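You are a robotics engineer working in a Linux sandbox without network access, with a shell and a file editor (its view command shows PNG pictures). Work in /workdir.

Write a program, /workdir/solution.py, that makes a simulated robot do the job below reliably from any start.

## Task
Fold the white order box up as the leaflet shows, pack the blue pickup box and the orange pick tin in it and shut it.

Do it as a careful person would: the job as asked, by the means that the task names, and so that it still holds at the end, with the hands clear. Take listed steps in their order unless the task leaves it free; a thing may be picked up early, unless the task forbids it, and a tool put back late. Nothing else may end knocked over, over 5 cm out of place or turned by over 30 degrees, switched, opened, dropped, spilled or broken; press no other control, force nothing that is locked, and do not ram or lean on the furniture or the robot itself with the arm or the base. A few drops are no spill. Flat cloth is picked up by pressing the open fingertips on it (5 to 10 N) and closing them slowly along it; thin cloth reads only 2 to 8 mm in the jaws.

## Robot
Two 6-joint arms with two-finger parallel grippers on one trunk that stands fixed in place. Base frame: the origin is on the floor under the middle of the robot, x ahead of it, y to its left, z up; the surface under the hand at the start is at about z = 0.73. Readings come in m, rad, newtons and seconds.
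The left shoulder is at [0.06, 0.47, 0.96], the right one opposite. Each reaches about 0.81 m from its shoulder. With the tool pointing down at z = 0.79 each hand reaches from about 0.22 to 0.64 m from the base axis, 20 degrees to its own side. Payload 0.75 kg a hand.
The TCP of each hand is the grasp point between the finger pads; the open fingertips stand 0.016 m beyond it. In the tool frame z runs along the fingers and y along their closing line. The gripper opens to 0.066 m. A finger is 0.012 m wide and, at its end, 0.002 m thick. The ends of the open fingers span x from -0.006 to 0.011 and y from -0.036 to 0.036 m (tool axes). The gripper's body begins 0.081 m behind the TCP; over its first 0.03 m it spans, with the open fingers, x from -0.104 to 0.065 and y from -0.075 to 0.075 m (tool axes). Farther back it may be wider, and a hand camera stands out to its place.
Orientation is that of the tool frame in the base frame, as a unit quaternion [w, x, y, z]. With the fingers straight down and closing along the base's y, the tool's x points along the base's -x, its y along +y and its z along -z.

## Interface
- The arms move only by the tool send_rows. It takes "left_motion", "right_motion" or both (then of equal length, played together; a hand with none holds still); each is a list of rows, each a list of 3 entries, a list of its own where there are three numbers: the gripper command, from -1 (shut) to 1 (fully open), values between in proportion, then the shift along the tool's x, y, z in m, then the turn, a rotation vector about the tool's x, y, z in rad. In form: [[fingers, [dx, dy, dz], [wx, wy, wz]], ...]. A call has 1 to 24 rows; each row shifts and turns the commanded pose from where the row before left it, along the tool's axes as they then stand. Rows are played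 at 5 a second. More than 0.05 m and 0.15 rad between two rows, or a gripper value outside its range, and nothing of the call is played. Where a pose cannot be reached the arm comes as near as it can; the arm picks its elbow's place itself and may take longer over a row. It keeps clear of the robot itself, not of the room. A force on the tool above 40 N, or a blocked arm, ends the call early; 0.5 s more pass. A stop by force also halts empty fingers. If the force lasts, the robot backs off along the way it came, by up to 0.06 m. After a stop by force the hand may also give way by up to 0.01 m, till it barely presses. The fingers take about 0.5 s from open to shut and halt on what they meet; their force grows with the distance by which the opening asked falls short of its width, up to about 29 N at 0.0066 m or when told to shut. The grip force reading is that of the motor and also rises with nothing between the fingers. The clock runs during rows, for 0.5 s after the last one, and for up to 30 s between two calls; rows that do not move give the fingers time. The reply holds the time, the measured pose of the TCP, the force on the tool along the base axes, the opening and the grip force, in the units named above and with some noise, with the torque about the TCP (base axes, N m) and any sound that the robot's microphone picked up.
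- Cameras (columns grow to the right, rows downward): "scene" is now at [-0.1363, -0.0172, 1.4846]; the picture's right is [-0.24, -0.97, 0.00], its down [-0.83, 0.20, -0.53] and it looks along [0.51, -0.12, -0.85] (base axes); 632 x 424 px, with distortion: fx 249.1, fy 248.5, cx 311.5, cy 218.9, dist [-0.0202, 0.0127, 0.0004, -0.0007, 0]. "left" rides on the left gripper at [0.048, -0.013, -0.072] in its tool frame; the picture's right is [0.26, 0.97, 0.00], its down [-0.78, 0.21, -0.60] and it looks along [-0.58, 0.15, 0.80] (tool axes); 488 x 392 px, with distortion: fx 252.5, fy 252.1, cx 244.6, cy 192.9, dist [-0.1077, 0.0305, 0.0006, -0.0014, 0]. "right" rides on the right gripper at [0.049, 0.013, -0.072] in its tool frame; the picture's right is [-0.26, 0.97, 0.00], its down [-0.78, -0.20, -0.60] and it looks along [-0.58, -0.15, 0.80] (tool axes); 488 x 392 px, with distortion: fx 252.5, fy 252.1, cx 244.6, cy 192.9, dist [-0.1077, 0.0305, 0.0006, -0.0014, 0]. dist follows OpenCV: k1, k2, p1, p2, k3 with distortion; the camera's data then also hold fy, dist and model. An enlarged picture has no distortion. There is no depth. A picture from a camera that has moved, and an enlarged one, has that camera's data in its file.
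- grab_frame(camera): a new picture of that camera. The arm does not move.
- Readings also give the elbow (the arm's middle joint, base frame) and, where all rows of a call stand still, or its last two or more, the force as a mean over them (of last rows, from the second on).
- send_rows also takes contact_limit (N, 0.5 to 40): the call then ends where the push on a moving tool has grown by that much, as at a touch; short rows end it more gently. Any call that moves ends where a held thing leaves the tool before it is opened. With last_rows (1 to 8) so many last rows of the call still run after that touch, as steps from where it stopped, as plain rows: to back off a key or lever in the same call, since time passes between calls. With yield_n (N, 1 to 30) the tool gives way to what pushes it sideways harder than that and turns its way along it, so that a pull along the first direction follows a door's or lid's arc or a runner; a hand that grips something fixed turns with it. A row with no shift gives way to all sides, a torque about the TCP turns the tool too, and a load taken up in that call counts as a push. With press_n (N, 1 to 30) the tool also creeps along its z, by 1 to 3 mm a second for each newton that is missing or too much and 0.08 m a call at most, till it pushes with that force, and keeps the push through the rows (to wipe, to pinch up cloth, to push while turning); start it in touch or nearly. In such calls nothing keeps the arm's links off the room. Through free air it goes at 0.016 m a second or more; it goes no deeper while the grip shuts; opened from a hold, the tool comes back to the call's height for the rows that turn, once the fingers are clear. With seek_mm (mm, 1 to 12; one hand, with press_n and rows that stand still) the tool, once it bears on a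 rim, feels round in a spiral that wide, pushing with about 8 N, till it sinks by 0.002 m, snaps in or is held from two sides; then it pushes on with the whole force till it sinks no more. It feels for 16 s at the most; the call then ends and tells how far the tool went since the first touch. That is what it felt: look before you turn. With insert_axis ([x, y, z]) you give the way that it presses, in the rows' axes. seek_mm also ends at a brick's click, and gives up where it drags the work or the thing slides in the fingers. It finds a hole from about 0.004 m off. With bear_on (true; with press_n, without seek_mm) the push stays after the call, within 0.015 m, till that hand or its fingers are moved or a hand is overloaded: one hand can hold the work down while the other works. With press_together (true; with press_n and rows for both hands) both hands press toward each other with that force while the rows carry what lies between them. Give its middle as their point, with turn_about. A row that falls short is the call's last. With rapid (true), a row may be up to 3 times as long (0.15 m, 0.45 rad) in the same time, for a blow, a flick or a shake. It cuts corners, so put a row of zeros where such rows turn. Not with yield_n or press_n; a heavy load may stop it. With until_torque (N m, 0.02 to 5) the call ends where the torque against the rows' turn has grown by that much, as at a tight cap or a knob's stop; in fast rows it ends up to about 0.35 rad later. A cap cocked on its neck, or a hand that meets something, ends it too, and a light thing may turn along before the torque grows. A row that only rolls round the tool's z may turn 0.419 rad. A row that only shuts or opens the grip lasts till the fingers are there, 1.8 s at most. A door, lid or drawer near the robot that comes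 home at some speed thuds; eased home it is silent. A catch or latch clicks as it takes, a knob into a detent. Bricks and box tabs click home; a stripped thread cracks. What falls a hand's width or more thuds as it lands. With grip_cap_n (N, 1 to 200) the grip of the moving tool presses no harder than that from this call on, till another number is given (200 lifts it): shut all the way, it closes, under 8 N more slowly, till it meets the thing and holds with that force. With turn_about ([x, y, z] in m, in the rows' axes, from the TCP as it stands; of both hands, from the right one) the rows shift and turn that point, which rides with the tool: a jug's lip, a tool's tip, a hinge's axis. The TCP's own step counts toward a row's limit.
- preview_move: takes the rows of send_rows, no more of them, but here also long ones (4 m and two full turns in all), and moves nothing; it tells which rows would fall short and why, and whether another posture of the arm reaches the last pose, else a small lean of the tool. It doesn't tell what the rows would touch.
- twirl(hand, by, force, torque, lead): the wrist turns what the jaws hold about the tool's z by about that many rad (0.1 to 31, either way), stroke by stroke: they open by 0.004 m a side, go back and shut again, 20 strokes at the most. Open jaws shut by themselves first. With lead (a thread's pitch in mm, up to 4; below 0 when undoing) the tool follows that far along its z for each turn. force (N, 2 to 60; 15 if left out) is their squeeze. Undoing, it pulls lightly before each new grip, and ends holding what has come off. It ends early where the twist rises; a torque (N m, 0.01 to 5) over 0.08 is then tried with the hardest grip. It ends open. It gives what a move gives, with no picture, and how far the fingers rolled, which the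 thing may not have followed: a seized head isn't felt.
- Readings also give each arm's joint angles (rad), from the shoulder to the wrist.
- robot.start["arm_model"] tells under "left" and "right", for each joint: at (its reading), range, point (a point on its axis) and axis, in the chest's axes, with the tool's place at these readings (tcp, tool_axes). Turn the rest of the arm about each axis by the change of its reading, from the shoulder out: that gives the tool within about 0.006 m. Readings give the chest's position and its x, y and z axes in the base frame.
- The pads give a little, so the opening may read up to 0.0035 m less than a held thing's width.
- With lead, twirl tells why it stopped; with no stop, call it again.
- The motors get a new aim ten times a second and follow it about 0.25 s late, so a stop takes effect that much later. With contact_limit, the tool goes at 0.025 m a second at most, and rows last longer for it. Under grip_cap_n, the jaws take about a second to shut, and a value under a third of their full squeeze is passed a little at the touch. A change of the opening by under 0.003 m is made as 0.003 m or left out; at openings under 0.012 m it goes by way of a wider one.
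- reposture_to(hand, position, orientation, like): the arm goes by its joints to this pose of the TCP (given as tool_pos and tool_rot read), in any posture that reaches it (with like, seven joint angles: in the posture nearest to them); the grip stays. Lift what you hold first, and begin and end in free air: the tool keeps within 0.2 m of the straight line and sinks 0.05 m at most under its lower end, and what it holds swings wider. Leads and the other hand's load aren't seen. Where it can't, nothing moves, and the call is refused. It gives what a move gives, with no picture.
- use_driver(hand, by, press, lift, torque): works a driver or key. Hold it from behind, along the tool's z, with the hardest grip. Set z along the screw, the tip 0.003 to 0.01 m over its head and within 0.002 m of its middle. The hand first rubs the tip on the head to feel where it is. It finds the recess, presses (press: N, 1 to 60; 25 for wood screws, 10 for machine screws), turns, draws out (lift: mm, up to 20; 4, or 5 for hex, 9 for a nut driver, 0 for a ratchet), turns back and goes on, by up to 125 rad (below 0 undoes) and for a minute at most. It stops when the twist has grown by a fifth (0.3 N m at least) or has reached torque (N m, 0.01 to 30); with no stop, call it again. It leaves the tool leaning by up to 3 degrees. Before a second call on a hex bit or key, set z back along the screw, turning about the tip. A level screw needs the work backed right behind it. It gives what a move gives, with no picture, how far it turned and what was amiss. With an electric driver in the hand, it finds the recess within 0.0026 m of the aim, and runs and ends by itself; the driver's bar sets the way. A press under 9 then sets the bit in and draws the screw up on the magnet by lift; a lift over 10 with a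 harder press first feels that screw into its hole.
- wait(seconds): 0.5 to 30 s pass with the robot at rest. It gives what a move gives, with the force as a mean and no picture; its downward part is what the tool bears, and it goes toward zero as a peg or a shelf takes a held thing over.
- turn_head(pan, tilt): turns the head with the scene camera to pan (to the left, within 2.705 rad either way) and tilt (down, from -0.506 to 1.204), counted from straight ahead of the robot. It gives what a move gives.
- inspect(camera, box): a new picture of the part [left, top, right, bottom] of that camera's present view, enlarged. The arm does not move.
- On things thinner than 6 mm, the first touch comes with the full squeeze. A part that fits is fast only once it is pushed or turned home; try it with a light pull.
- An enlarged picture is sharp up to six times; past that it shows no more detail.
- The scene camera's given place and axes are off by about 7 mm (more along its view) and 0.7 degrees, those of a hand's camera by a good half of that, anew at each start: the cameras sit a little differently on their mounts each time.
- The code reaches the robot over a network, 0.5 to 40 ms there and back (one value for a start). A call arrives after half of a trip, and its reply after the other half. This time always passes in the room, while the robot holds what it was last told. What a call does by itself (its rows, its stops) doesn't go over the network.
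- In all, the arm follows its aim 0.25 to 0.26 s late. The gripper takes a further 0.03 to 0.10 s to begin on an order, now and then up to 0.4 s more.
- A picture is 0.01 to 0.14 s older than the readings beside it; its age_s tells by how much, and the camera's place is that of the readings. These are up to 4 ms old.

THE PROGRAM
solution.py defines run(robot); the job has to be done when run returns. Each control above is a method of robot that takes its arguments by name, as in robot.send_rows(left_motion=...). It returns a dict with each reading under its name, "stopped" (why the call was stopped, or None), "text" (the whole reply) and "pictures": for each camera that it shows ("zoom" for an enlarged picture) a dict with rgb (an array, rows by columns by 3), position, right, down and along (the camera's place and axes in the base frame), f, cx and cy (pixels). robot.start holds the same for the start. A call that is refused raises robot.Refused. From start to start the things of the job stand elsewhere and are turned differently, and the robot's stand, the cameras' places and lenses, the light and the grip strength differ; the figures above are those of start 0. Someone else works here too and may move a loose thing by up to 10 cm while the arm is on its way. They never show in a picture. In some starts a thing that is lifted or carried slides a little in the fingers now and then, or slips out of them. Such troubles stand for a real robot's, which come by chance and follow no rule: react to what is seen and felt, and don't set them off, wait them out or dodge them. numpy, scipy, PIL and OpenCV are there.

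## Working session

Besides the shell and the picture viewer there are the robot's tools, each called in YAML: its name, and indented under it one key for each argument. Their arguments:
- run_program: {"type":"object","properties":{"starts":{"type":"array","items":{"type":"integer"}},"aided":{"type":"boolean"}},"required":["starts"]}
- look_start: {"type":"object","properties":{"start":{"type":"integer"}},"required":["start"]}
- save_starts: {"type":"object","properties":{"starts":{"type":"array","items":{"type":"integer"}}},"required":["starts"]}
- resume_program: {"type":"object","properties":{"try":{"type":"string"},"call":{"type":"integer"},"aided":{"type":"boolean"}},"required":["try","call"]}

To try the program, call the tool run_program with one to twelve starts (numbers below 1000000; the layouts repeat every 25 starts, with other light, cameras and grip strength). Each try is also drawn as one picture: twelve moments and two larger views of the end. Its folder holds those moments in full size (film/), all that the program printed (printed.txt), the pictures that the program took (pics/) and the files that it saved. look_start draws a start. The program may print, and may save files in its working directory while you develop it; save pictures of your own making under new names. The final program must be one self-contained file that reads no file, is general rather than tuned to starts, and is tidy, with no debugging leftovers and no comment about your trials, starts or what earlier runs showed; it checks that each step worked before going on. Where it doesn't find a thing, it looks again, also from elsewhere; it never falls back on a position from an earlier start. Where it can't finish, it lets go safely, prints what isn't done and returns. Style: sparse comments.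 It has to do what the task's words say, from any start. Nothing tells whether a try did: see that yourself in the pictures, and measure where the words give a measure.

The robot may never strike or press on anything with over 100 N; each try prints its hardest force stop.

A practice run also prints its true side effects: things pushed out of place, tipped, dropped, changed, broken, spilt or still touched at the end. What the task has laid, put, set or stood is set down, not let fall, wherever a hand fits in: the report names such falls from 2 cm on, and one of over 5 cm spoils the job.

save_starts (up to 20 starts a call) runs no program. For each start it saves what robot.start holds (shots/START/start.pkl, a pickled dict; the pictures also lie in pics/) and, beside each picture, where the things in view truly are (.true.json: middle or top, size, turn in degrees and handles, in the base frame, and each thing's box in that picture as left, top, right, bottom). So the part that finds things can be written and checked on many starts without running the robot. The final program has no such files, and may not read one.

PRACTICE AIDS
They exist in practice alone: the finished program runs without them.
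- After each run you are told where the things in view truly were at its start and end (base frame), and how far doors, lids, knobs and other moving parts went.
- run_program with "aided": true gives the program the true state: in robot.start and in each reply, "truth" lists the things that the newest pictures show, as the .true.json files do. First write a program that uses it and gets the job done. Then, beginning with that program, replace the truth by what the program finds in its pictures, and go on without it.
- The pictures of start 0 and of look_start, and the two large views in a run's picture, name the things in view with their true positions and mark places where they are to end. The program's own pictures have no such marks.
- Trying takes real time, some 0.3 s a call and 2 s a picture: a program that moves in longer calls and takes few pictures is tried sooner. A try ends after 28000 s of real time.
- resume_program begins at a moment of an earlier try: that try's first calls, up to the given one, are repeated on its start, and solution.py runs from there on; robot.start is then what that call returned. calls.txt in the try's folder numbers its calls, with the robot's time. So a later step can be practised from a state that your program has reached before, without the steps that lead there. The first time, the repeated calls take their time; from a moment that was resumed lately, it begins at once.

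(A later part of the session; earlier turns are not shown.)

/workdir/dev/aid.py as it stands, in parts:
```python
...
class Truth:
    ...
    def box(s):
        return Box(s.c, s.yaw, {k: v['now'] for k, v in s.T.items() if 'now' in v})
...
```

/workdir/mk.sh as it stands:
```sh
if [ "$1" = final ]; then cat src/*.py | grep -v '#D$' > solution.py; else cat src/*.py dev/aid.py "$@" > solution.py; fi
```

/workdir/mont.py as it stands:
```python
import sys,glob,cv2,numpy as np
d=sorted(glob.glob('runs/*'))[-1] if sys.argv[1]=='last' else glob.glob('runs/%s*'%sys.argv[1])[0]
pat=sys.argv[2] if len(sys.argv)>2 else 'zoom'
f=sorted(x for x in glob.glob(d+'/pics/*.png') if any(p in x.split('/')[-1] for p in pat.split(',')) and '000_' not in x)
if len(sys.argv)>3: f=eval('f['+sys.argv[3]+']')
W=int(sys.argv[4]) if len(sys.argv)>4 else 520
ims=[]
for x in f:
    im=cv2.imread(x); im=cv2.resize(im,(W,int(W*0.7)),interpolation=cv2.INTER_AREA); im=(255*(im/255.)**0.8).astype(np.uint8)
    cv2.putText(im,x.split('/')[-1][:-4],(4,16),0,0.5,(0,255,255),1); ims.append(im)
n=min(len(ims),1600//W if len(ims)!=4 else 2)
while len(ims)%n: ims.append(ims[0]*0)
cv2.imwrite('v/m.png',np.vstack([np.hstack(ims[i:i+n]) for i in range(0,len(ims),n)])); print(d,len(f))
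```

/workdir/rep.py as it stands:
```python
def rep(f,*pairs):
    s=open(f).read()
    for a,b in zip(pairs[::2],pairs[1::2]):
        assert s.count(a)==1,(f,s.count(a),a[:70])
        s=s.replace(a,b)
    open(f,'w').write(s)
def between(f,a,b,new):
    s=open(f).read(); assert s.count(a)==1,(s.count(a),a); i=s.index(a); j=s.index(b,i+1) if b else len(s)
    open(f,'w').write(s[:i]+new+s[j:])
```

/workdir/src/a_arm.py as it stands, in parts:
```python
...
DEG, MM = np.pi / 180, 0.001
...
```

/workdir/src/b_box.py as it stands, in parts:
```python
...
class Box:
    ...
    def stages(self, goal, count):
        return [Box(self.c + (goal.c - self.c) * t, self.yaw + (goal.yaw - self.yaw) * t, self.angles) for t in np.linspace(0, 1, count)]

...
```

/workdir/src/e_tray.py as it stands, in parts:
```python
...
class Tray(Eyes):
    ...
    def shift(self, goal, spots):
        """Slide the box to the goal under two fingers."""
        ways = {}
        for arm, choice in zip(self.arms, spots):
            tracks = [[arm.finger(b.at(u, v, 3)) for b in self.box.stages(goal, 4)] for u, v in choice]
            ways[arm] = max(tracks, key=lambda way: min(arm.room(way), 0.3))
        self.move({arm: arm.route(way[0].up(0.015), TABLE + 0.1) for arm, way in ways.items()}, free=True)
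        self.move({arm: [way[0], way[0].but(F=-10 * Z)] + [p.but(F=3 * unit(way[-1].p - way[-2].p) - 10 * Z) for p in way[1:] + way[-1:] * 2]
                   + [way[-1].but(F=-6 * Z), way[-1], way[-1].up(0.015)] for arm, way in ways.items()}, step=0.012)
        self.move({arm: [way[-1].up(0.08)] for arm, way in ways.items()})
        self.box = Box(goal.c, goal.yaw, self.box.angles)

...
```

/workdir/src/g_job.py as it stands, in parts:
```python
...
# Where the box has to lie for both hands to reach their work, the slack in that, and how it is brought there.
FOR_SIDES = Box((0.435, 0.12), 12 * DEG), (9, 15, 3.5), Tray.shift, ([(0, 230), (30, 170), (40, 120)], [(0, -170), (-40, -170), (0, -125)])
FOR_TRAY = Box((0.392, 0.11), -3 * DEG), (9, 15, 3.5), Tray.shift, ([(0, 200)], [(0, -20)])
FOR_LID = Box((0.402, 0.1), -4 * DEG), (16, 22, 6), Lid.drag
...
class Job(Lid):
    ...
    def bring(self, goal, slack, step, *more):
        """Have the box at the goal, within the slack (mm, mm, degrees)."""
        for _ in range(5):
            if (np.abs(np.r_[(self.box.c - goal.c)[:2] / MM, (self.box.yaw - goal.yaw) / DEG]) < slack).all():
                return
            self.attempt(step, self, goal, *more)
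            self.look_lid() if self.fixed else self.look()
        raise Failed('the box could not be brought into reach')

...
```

run_program:
  starts: [11,4,15,33]
  aided: true

```text
start 11: the program ran to its end; ended at 365 s after 312 calls; force stops 0; side effects: none; picture: runs/079_start11/film.png
truly, at the start (base frame, m): white order box middle [0.395, 0.106, 0.731], turned 29.0 degrees; blue pickup box middle [0.658, -0.183, 0.749], turned -162.0 degrees; white order box inside top [0.394, 0.107, 0.733], turned 29.0 degrees; orange pick tin middle [0.636, -0.099, 0.747], turned -170.0 degrees; white order box back wall middle [0.336, 0.212, 0.731], turned to -0.0 degrees (shut 90.0, open 0.0); white order box left back ear middle [0.235, 0.156, 0.731], turned to 0.0 degrees (shut 90.0, open 0.0); white order box left side middle [0.293, 0.05, 0.731], turned to 0.0 degrees (shut 90.0, open 0.0); white order box lid middle [0.281, 0.315, 0.731], turned to 0.0 degrees (shut 90.0, open 0.0); white order box right back ear middle [0.439, 0.268, 0.731], turned to 0.0 degrees (shut 90.0, open 0.0); white order box left lid wing middle [0.185, 0.266, 0.731], turned to 0.0 degrees (shut 90.0, open 0.0); white order box right side middle [0.497, 0.162, 0.731], turned to 0.0 degrees (shut 90.0, open 0.0); white order box front wall middle [0.453, -0.001, 0.731], turned to -0.0 degrees (shut 90.0, open 0.0); white order box left front ear middle [0.351, -0.058, 0.731], turned to -0.0 degrees (shut 90.0, open 0.0); white order box right lid wing middle [0.373, 0.369, 0.731], turned to 0.0 degrees (shut 90.0, open 0.0); white order box wall top middle [0.467, -0.026, 0.731], turned to -0.0 degrees (shut 90.0, open 0.0); white order box right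 front ear middle [0.556, 0.054, 0.731], turned to -0.0 degrees (shut 90.0, open 0.0)
truly, at the end (base frame, m): white order box middle [0.412, 0.11, 0.732], turned 2.0 degrees; blue pickup box middle [0.66, -0.187, 0.749], turned -161.0 degrees; white order box inside top [0.412, 0.111, 0.733], turned 2.0 degrees; orange pick tin middle [0.636, -0.104, 0.747], turned -169.0 degrees; white order box lid flap middle [0.4, 0.46, 0.732], turned to 0.0 degrees (shut 90.0, open 0.0); yellow band t-shirt middle [0.277, 0.65, 0.765], its own corners (two of the hem, then the upper outer ends) [[0.33, 0.59, 0.732], [0.264, 0.63, 0.731], [0.334, 0.731, 0.731], [0.268, 0.555, 0.733]], the middle of its top edge [0.249, 0.752, 0.732], 17% lying open; white order box left lid wing middle [0.297, 0.348, 0.732], turned to 1.4 degrees (shut 90.0, open 0.0); white order box lid middle [0.404, 0.348, 0.731], turned to 0.0 degrees (shut 90.0, open 0.0); white order box left back ear middle [0.31, 0.228, 0.756], turned to -0.8 degrees (shut 90.0, open 0.0); white order box inner wall middle [0.418, -0.068, 0.732], turned to 0.1 degrees (shut 90.0, open 0.0); white order box right lid wing middle [0.51, 0.355, 0.732], turned to 1.2 degrees (shut 90.0, open 0.0); white order box left front ear middle [0.318, -0.016, 0.756], turned to -0.8 degrees (shut 90.0, open 0.0); white order box wall top middle [0.417, -0.04, 0.732], turned to -0.1 degrees (shut 90.0, open 0.0); white order box back wall middle [0.408, 0.231, 0.731], turned to -0.0 degrees (shut 90.0, open 0.0); white order box front wall middle [0.416, -0.012, 0.732], turned to 0.0 degrees (shut 90.0, open 0.0); white order box right back ear middle [0.509, 0.234, 0.755], turned to -1.3 degrees (shut 90.0, open 0.0)
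truly, parts that move: white order box back wall turns from 90 (shut) to 0 (open) degrees: -0 at the start, -0 to 9.9 on the way, -0 at the end; white order box left back ear turns from 90 (shut) to 0 (open) degrees: 0 at the start, -10 to 0.1 on the way, -0.8 at the end; white order box left side turns from 90 (shut) to 0 (open) degrees: 0 at the start, 0 to 139.6 on the way, 76.4 at the end; white order box lid turns from 90 (shut) to 0 (open) degrees: 0 at the start, 0 to 0 on the way, 0 at the end; white order box right back ear turns from 90 (shut) to 0 (open) degrees: 0 at the start, -1.9 to 0.5 on the way, -1.3 at the end; white order box left lid wing turns from 90 (shut) to 0 (open) degrees: 0 at the start, 0 to 2.8 on the way, 1.4 at the end; white order box right side turns from 90 (shut) to 0 (open) degrees: 0 at the start, 0 to 135.4 on the way, 69.5 at the end; white order box front wall turns from 90 (shut) to 0 (open) degrees: -0 at the start, -0 to 2.2 on the way, 0 at the end

[5] found385 114 29  ERR -10 6 0.7;
[14] 442 116 19  ERR -9 7 0.6;
[23] 438 116 15  ERR -9 7 0.8; cal 0.7 w66/66;
[79] calibrated443 107 14  ERR -4 -3 0.1;
[84] 443 107 14 ; engaged 50 [50, 2] w0/52; pried RS33 w0/51;
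[104] 444 109 14 RS8;
[115] 437 116 12 ; engaged 48 [49, 1] w50/0; pried LS32 w50/0;
[139] 438 115 12 LS7; engaged 46 [48, 1] w38/0; swept RS135 w36/0;
[173] 433 117 15 RS70; engaged 48 [48, 2] w0/38; swept LS132 w0/36;
[205] 439 120 17 LS54;
[216] 437 117 14 ; swept LS140 w0/36;
[244] 439 117 14 LS76;
[257] 426 109 8 ;
[270] 417 108 5 ;
[283] 412 109 3 ;
[296] 408 108 2 ;
[309] 408 109 2 ;Not done: the box could not be brought into reach
  at 309 ['work:1415', 'make_ears:1370', 'until:1346', 'bring:1341']

start 4: the program ran to its end; ended at 341 s after 303 calls; force stops 0; side effects: none; picture: runs/079_start4/film.png
truly, at the start (base frame, m): white order box middle [0.418, 0.097, 0.731], turned 10.0 degrees; blue pickup box middle [0.538, -0.286, 0.749], turned -108.0 degrees; white order box inside top [0.418, 0.099, 0.733], turned 10.0 degrees; orange pick tin middle [0.457, -0.255, 0.747], turned -116.0 degrees; white order box left side middle [0.303, 0.077, 0.731], turned to 0.0 degrees (shut 90.0, open 0.0); white order box left back ear middle [0.282, 0.196, 0.731], turned to 0.0 degrees (shut 90.0, open 0.0); white order box left front ear middle [0.324, -0.044, 0.731], turned to -0.0 degrees (shut 90.0, open 0.0); white order box back wall middle [0.397, 0.217, 0.731], turned to -0.0 degrees (shut 90.0, open 0.0); white order box front wall middle [0.439, -0.023, 0.731], turned to -0.0 degrees (shut 90.0, open 0.0); white order box wall top middle [0.444, -0.051, 0.731], turned to -0.0 degrees (shut 90.0, open 0.0); white order box inner wall middle [0.449, -0.079, 0.731], turned to 0.0 degrees (shut 90.0, open 0.0); white order box right side middle [0.533, 0.117, 0.731], turned to 0.0 degrees (shut 90.0, open 0.0); white order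 box right back ear middle [0.511, 0.237, 0.731], turned to 0.0 degrees (shut 90.0, open 0.0); white order box right front ear middle [0.554, -0.003, 0.731], turned to -0.0 degrees (shut 90.0, open 0.0); white order box left lid wing middle [0.271, 0.316, 0.731], turned to 0.0 degrees (shut 90.0, open 0.0); white order box lid middle [0.376, 0.331, 0.731], turned to 0.0 degrees (shut 90.0, open 0.0)
truly, at the end (base frame, m): white order box middle [0.419, 0.114, 0.732], turned 5.0 degrees; blue pickup box middle [0.538, -0.286, 0.749], turned -108.0 degrees; white order box inside top [0.419, 0.115, 0.733], turned 5.0 degrees; orange pick tin middle [0.457, -0.255, 0.747], turned -116.0 degrees; white order box lid flap middle [0.389, 0.462, 0.732], turned to 0.0 degrees (shut 90.0, open 0.0); white order box left lid wing middle [0.292, 0.345, 0.732], turned to 1.4 degrees (shut 90.0, open 0.0); white order box lid middle [0.398, 0.351, 0.731], turned to 0.0 degrees (shut 90.0, open 0.0); order board middle [0.499, -0.271, 0.734], turned -111.0 degrees; white order box left front ear middle [0.331, -0.017, 0.755], turned to -0.8 degrees (shut 90.0, open 0.0); white order box right lid wing middle [0.504, 0.364, 0.732], turned to 1.4 degrees (shut 90.0, open 0.0); white order box left back ear middle [0.31, 0.226, 0.755], turned to -0.8 degrees (shut 90.0, open 0.0); white order box inner wall middle [0.435, -0.064, 0.732], turned to 0.1 degrees (shut 90.0, open 0.0); white order box wall top middle [0.432, -0.036, 0.732], turned to -0.1 degrees (shut 90.0, open 0.0); white order box back wall middle [0.409, 0.235, 0.732], turned to -0.0 degrees (shut 90.0, open 0.0); white order box front wall middle [0.43, -0.008, 0.732], turned to 0.1 degrees (shut 90.0, open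 0.0); white order box right back ear middle [0.51, 0.243, 0.754], turned to -1.3 degrees (shut 90.0, open 0.0)
truly, parts that move: white order box left side turns from 90 (shut) to 0 (open) degrees: 0 at the start, 0 to 139.4 on the way, 73.9 at the end; white order box left back ear turns from 90 (shut) to 0 (open) degrees: 0 at the start, -9 to 0.1 on the way, -0.8 at the end; white order box left front ear turns from 90 (shut) to 0 (open) degrees: -0 at the start, -9 to 0.1 on the way, -0.8 at the end; white order box back wall turns from 90 (shut) to 0 (open) degrees: -0 at the start, -0 to 10.3 on the way, -0 at the end; white order box front wall turns from 90 (shut) to 0 (open) degrees: -0 at the start, -0 to 2.2 on the way, 0.1 at the end; white order box wall top turns from 90 (shut) to 0 (open) degrees: -0 at the start, -0.1 to -0 on the way, -0.1 at the end; white order box inner wall turns from 90 (shut) to 0 (open) degrees: 0 at the start, 0 to 0.1 on the way, 0.1 at the end; white order box right side turns from 90 (shut) to 0 (open) degrees: 0 at the start, 0 to 134.9 on the way, 68.3 at the end

[5] found421 106 10  ERR 4 7 -0.5;
[14] 435 118 12  ERR 3 6 -0.2; cal 0.5 w66/66;
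[70] calibrated428 104 12  ERR -4 -8 -0.6;
[75] 428 104 12 ;
[86] 435 113 13 ; engaged 50 [49, 1] w0/51; pried RS33 w0/51;
[106] 436 113 13 RS8; engaged 48 [48, 1] w52/0; pried LS26 w51/0;
[130] 436 112 12 LS5; engaged 46 [47, 1] w36/0; swept RS135 w35/0;
[164] 431 112 15 RS68; engaged 49 [48, 1] w0/37; swept LS125 w0/36;
[196] 441 115 19 LS61;
[207] 439 116 15 ; swept LS139 w0/37;
[235] 441 115 15 LS73;
[248] 429 110 9 ;
[261] 423 108 7 ;
[274] 420 107 6 ;
[287] 417 107 5 ;
[300] 416 108 4 ;Not done: the box could not be brought into reach
  at 300 ['work:1415', 'make_ears:1370', 'until:1346', 'bring:1341']

start 15: the program ran to its end; ended at 357 s after 312 calls; force stops 0; side effects: none; picture: runs/079_start15/film.png
truly, at the start (base frame, m): white order box middle [0.453, 0.127, 0.731], turned -6.0 degrees; blue pickup box middle [0.388, -0.248, 0.749], turned 149.0 degrees; white order box inside top [0.453, 0.129, 0.733], turned -6.0 degrees; orange pick tin middle [0.437, -0.176, 0.747], turned 141.0 degrees; white order box left side middle [0.337, 0.139, 0.731], turned to 0.0 degrees (shut 90.0, open 0.0); white order box left front ear middle [0.325, 0.017, 0.731], turned to -0.0 degrees (shut 90.0, open 0.0); white order box left back ear middle [0.349, 0.259, 0.731], turned to 0.0 degrees (shut 90.0, open 0.0); white order box front wall middle [0.441, 0.006, 0.731], turned to -0.0 degrees (shut 90.0, open 0.0); white order box back wall middle [0.465, 0.249, 0.731], turned to -0.0 degrees (shut 90.0, open 0.0); white order box wall top middle [0.438, -0.022, 0.731], turned to -0.0 degrees (shut 90.0, open 0.0); order board middle [0.412, -0.213, 0.734], turned 146.0 degrees; white order box inner wall middle [0.436, -0.05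, 0.731], turned to 0.0 degrees (shut 90.0, open 0.0); white order box right side middle [0.569, 0.116, 0.731], turned to 0.0 degrees (shut 90.0, open 0.0); white order box left lid wing middle [0.37, 0.378, 0.731], turned to 0.0 degrees (shut 90.0, open 0.0); white order box lid middle [0.476, 0.365, 0.731], turned to 0.0 degrees (shut 90.0, open 0.0); white order box right front ear middle [0.557, -0.006, 0.731], turned to -0.0 degrees (shut 90.0, open 0.0)
truly, at the end (base frame, m): white order box middle [0.412, 0.105, 0.732], turned 3.0 degrees; blue pickup box middle [0.38, -0.259, 0.749], turned 156.0 degrees; white order box inside top [0.412, 0.107, 0.733], turned 3.0 degrees; orange pick tin middle [0.419, -0.181, 0.747], turned 148.0 degrees; white order box lid flap middle [0.394, 0.455, 0.732], turned to 0.0 degrees (shut 90.0, open 0.0); order board middle [0.398, -0.222, 0.734], turned 154.0 degrees; white order box left lid wing middle [0.293, 0.341, 0.732], turned to 1.4 degrees (shut 90.0, open 0.0); white order box lid middle [0.4, 0.343, 0.731], turned to -0.0 degrees (shut 90.0, open 0.0); white order box left back ear middle [0.308, 0.222, 0.756], turned to -0.6 degrees (shut 90.0, open 0.0); white order box left front ear middle [0.321, -0.022, 0.756], turned to -0.6 degrees (shut 90.0, open 0.0); white order box inner wall middle [0.421, -0.072, 0.732], turned to 0.2 degrees (shut 90.0, open 0.0); white order box right lid wing middle [0.506, 0.352, 0.732], turned to 1.3 degrees (shut 90.0, open 0.0); white order box wall top middle [0.42, -0.044, 0.732], turned to 0.3 degrees (shut 90.0, open 0.0); white order box back wall middle [0.406, 0.227, 0.731], turned to -0.0 degrees (shut 90.0, open 0.0); white order box front wall middle [0.418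, -0.016, 0.732], turned to 0.1 degrees (shut 90.0, open 0.0); white order box right back ear middle [0.507, 0.232, 0.755], turned to -1.2 degrees (shut 90.0, open 0.0)
truly, parts that move: white order box left side turns from 90 (shut) to 0 (open) degrees: 0 at the start, 0 to 140.4 on the way, 75.9 at the end; white order box left front ear turns from 90 (shut) to 0 (open) degrees: -0 at the start, -11.4 to 0.1 on the way, -0.6 at the end; white order box left back ear turns from 90 (shut) to 0 (open) degrees: 0 at the start, -11.3 to 0.1 on the way, -0.6 at the end; white order box front wall turns from 90 (shut) to 0 (open) degrees: -0 at the start, -0 to 2.9 on the way, 0.1 at the end; white order box back wall turns from 90 (shut) to 0 (open) degrees: -0 at the start, -0 to 10.2 on the way, -0 at the end; white order box wall top turns from 90 (shut) to 0 (open) degrees: -0 at the start, -0.1 to 0.3 on the way, 0.3 at the end; white order box inner wall turns from 90 (shut) to 0 (open) degrees: 0 at the start, 0 to 0.2 on the way, 0.2 at the end; white order box right side turns from 90 (shut) to 0 (open) degrees: 0 at the start, 0 to 135.7 on the way, 69.4 at the end

[5] found457 124 -6  ERR 4 -5 0.3;
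[14] 434 121 7  ERR 4 -5 -0.0;
[23] 434 122 11  ERR 5 -5 -0.1; cal 0.8 w66/66;
[79] calibrated426 126 10  ERR -4 -1 -0.3;
[84] 426 126 10 ; engaged 50 [49, 1] w0/52; pried RS33 w0/51;
[104] 427 126 10 RS8; engaged 48 [47, 0] w51/0; pried LS28 w51/0;
[128] 427 126 10 LS5; engaged 46 [46, 0] w36/0; swept RS136 w35/0;
[162] 422 125 13 RS70;
[173] 430 122 12 ; engaged 48 [48, 1] w0/37; swept LS124 w0/36;
[205] 441 125 16 LS62;
[216] 437 120 14 ; swept LS140 w0/36;
[244] 438 119 14 LS75;
[257] 425 113 10 ;
[270] 415 109 6 ;
[283] 411 106 4 ;
[296] 410 106 3 ;
[309] 408 106 3 ;Not done: the box could not be brought into reach
  at 309 ['work:1415', 'make_ears:1370', 'until:1346', 'bring:1341']

start 33: the program ran to its end; ended at 346 s after 305 calls; force stops 0; side effects: none; picture: runs/079_start33/film.png
truly, at the start (base frame, m): white order box middle [0.321, 0.136, 0.731], turned 13.0 degrees; blue pickup box middle [0.464, -0.274, 0.749], turned -131.0 degrees; white order box inside top [0.32, 0.138, 0.733], turned 13.0 degrees; orange pick tin middle [0.402, -0.214, 0.747], turned -139.0 degrees; white order box front wall middle [0.348, 0.018, 0.731], turned to -0.0 degrees (shut 90.0, open 0.0); white order box wall top middle [0.355, -0.01, 0.731], turned to -0.0 degrees (shut 90.0, open 0.0); white order box inner wall middle [0.361, -0.037, 0.731], turned to 0.0 degrees (shut 90.0, open 0.0); white order box right front ear middle [0.462, 0.044, 0.731], turned to -0.0 degrees (shut 90.0, open 0.0); white order box right side middle [0.434, 0.163, 0.731], turned to 0.0 degrees (shut 90.0, open 0.0); white order box left front ear middle [0.235, -0.009, 0.731], turned to -0.0 degrees (shut 90.0, open 0.0); order board middle [0.434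, -0.245, 0.734], turned -134.0 degrees; white order box left side middle [0.207, 0.11, 0.731], turned to 0.0 degrees (shut 90.0, open 0.0); white order box back wall middle [0.293, 0.255, 0.731], turned to -0.0 degrees (shut 90.0, open 0.0); white order box right back ear middle [0.406, 0.281, 0.731], turned to 0.0 degrees (shut 90.0, open 0.0); orange cloth middle [0.719, -0.264, 0.749], its own corners [[0.625, -0.298, 0.731], [0.696, -0.343, 0.731], [0.746, -0.229, 0.753], [0.67, -0.237, 0.731]], 22% lying open; white order box lid middle [0.266, 0.369, 0.731], turned to -0.0 degrees (shut 90.0, open 0.0)
truly, at the end (base frame, m): white order box middle [0.408, 0.103, 0.732], turned 2.0 degrees; blue pickup box middle [0.464, -0.274, 0.749], turned -131.0 degrees; white order box inside top [0.408, 0.105, 0.733], turned 2.0 degrees; orange pick tin middle [0.402, -0.214, 0.747], turned -139.0 degrees; white order box lid flap middle [0.395, 0.453, 0.732], turned to 0.1 degrees (shut 90.0, open 0.0); order board middle [0.434, -0.245, 0.734], turned -134.0 degrees; white order box left lid wing middle [0.293, 0.341, 0.732], turned to 1.4 degrees (shut 90.0, open 0.0); white order box lid middle [0.399, 0.341, 0.731], turned to 0.0 degrees (shut 90.0, open 0.0); white order box inner wall middle [0.415, -0.075, 0.732], turned to 0.1 degrees (shut 90.0, open 0.0); white order box left back ear middle [0.304, 0.221, 0.755], turned to -0.7 degrees (shut 90.0, open 0.0); white order box right lid wing middle [0.506, 0.349, 0.732], turned to 1.3 degrees (shut 90.0, open 0.0); white order box left front ear middle [0.313, -0.023, 0.755], turned to -0.7 degrees (shut 90.0, open 0.0); white order box wall top middle [0.414, -0.047, 0.732], turned to -0.1 degrees (shut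 90.0, open 0.0); white order box back wall middle [0.404, 0.225, 0.732], turned to -0.0 degrees (shut 90.0, open 0.0); white order box front wall middle [0.413, -0.018, 0.732], turned to 0.1 degrees (shut 90.0, open 0.0); white order box right back ear middle [0.505, 0.228, 0.755], turned to -1.3 degrees (shut 90.0, open 0.0)
truly, parts that move: white order box front wall turns from 90 (shut) to 0 (open) degrees: -0 at the start, -0 to 2.7 on the way, 0.1 at the end; white order box wall top turns from 90 (shut) to 0 (open) degrees: -0 at the start, -0.1 to -0 on the way, -0.1 at the end; white order box inner wall turns from 90 (shut) to 0 (open) degrees: 0 at the start, 0 to 0.1 on the way, 0.1 at the end; white order box right front ear turns from 90 (shut) to 0 (open) degrees: -0 at the start, -1.6 to -0 on the way, -1.2 at the end; white order box right side turns from 90 (shut) to 0 (open) degrees: 0 at the start, 0 to 135.3 on the way, 69.3 at the end; white order box left front ear turns from 90 (shut) to 0 (open) degrees: -0 at the start, -5.4 to 0.1 on the way, -0.7 at the end; white order box left side turns from 90 (shut) to 0 (open) degrees: 0 at the start, 0 to 137.7 on the way, 71.3 at the end; white order box back wall turns from 90 (shut) to 0 (open) degrees: -0 at the start, -0 to 10.2 on the way, -0 at the end

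[5] found313 135 13  ERR -7 -3 -0.2;
[16] 433 119 13  ERR -7 -4 -0.2; cal 0.7 w66/66;
[72] calibrated442 128 14  ERR 3 5 0.7;
[77] 442 128 14 ; engaged 50 [49, 0] w0/52; pried RS33 w0/52;
[97] 444 128 14 RS7;
[108] 438 123 12 ; engaged 48 [48, 0] w52/0; pried LS29 w51/0;
[132] 439 123 12 LS6; engaged 46 [47, 0] w36/0; swept RS135 w35/0;
[166] 435 124 14 RS69; engaged 48 [48, 0] w0/37; swept LS110 w0/37;
[198] 448 128 20 LS52;
[209] 439 117 14 ; swept LS138 w0/37;
[237] 441 118 14 LS71;
[250] 433 113 10 ;
[263] 422 109 6 ;
[276] 417 108 5 ;
[289] 414 109 3 ;
[302] 412 110 3 ;Not done: the box could not be brought into reach
  at 302 ['work:1415', 'make_ears:1370', 'until:1346', 'bring:1341']
```

```bash
cd /workdir && cat mv.py; python mv.py 079_start4 275 300 | cut -c1-200
```

```text
"""python mv.py RUN_startS first last [l|r]: tips in the box frame per call"""
import sys,pickle,numpy as np,cv2
np.set_printoptions(precision=0,suppress=True,linewidth=200)
for n,w,stop,arms,b in pickle.load(open(f'runs/{sys.argv[1]}/state.pkl','rb'))[1]:
    if int(sys.argv[2])<=n<=int(sys.argv[3]):
        t=''
        for h,(tip,R,o,sq,ap,aR,aw,F) in zip('lr',arms):
            if h in (sys.argv[4:] or ['lr'])[0]: t+=f" | {h} {b['B'].T@(tip-b['c'])*1000} d{b['B'].T@(tip-ap)*1000} r{b['B'].T@cv2.Rodrigues(R@aR.T)[0].ravel()*57.3} w{o*1000:.1f}/{aw*1000:.0f} g{sq:.0f} F{b['B'].T@F}"
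        print(n,w,(stop or '')[:30],t.replace('.  ',' ').replace('. ',' ').replace('.]',']'))
276 shift:858   | l [  2 197 19] d[ 2 -3 1] r[-0 -1 -0] w0.0/0 g26 F[-2 2 -2] | r [ -3 -19 74] d[-3 1 1] r[-0 -0 1] w0.0/0 g26 F[ 0 -0 -2]
278 shift:858   | l [  2 197 19] d[ 2 -3 1] r[-0 -1 -0] w0.0/0 g26 F[-1 1 -5] | r [ -3 -21 20] d[-3 -1 -0] r[-1 -0 0] w0.0/0 g26 F[ 1 2 -2]
280 shift:859   | l [  2 199 18] d[-0 -5 0] r[-0 -0 -0] w0.0/0 g26 F[-0 1 5] | r [-27 -19 16] d[ 4 -5 -4] r[-0 0 -0] w0.0/0 g26 F[-0 -0 1]
282 shift:861   | l [  2 198 83] d[-0 -5 -0] r[-0 -0 -1] w0.0/0 g26 F[-0 0 0] | r [-28 -20 83] d[ 2 -5 -3] r[-0 0 -0] w0.0/0 g26 F[-0 -1 1]
284 park:289   | l [-114 366 208] d[-3 2 -2] r[-0 0 0] w66.0/66 g0 F[ 0 -1 -0] | r [ -71 -390 215] d[0 5 5] r[ 1 -1 -0] w66.0/66 g0 F[-1 -3 -2]
289 shift:858   | l [  4 196 20] d[ 4 -4 2] r[-0 -1 0] w0.0/0 g26 F[-1 1 -4] | r [ -3 -22 47] d[-3 -2 -0] r[-1 0 1] w0.0/0 g25 F[ 2 2 -3]
291 shift:858   | l [  4 196 20] d[ 4 -4 2] r[-0 -0 0] w0.0/0 g26 F[  1 -0 -11] | r [ -4 -24 18] d[-4 -4 -3] r[-1 0 1] w0.0/0 g26 F[ 3 4 -4]
293 shift:859   | l [  0 199 17] d[-2 -4 -1] r[-0 0 -0] w0.0/0 g26 F[1 1 8] | r [-24 -22 15] d[ 3 -7 -5] r[-1 0 -1] w0.0/0 g26 F[-2 -2 6]
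295 shift:861   | l [  2 200 84] d[-1 -3 1] r[-0 0 -1] w0.0/0 g26 F[ 1 -0 -2] | r [-26 -21 78] d[ 1 -6 -7] r[-1 0 -0] w0.0/0 g26 F[-1 -2 3]
297 park:289   | l [-114 365 208] d[-2 1 -2] r[-0 0 0] w66.0/66 g0 F[ 0 -0 1] | r [ -71 -392 213] d[1 2 3] r[ 0 -1 0] w66.0/66 g0 F[-1 -1 -1]
```

```bash
cd /workdir
cat > v/p.py <<'EOF'
from rep import *
rep('src/e_tray.py',"for b in self.box.stages(goal, 4)] for u, v in choice]","for b in self.box.stages(goal, 4)] for u, v in choice if v > -98 or self.box.angles['front wall'] < 5]")
rep('src/g_job.py',"([(0, 200)], [(0, -20)])","([(0, 290), (0, 200)], [(0, -175), (0, -20)])","([(0, 230), (30, 170), (40, 120)]","([(0, 290), (0, 230), (30, 170), (40, 120)]",
"""        for _ in range(5):
            if (np.abs(np.r_[(self.box.c - goal.c)[:2] / MM, (self.box.yaw - goal.yaw) / DEG]) < slack).all():""",
"""        for ease in (1, 1, 1, 1.25, 1.5, 2):
            if (np.abs(np.r_[(self.box.c - goal.c)[:2] / MM, (self.box.yaw - goal.yaw) / DEG]) / slack < ease).all():""")
EOF
PYTHONPATH=. python v/p.py; sh mk.sh;  python mock.py "[4,11,8,15]" | cut -c1-200 | grep -E "UNRE|TOO|Err|FAIL|line|Not done|start"; rm -f log.pkl state.pkl; python mont.py 079_start11 '*zoom*' '-1:' 900
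```

```text
UNR == start 4
UNR == start 11
UNR == start 8
UNR == start 15
Traceback (most recent call last):
  File "/workdir/mont.py", line 12, in <module>
    while len(ims)%n: ims.append(ims[0]*0)
          ~~~~~~~~^~
ZeroDivisionError: integer modulo by zero
```

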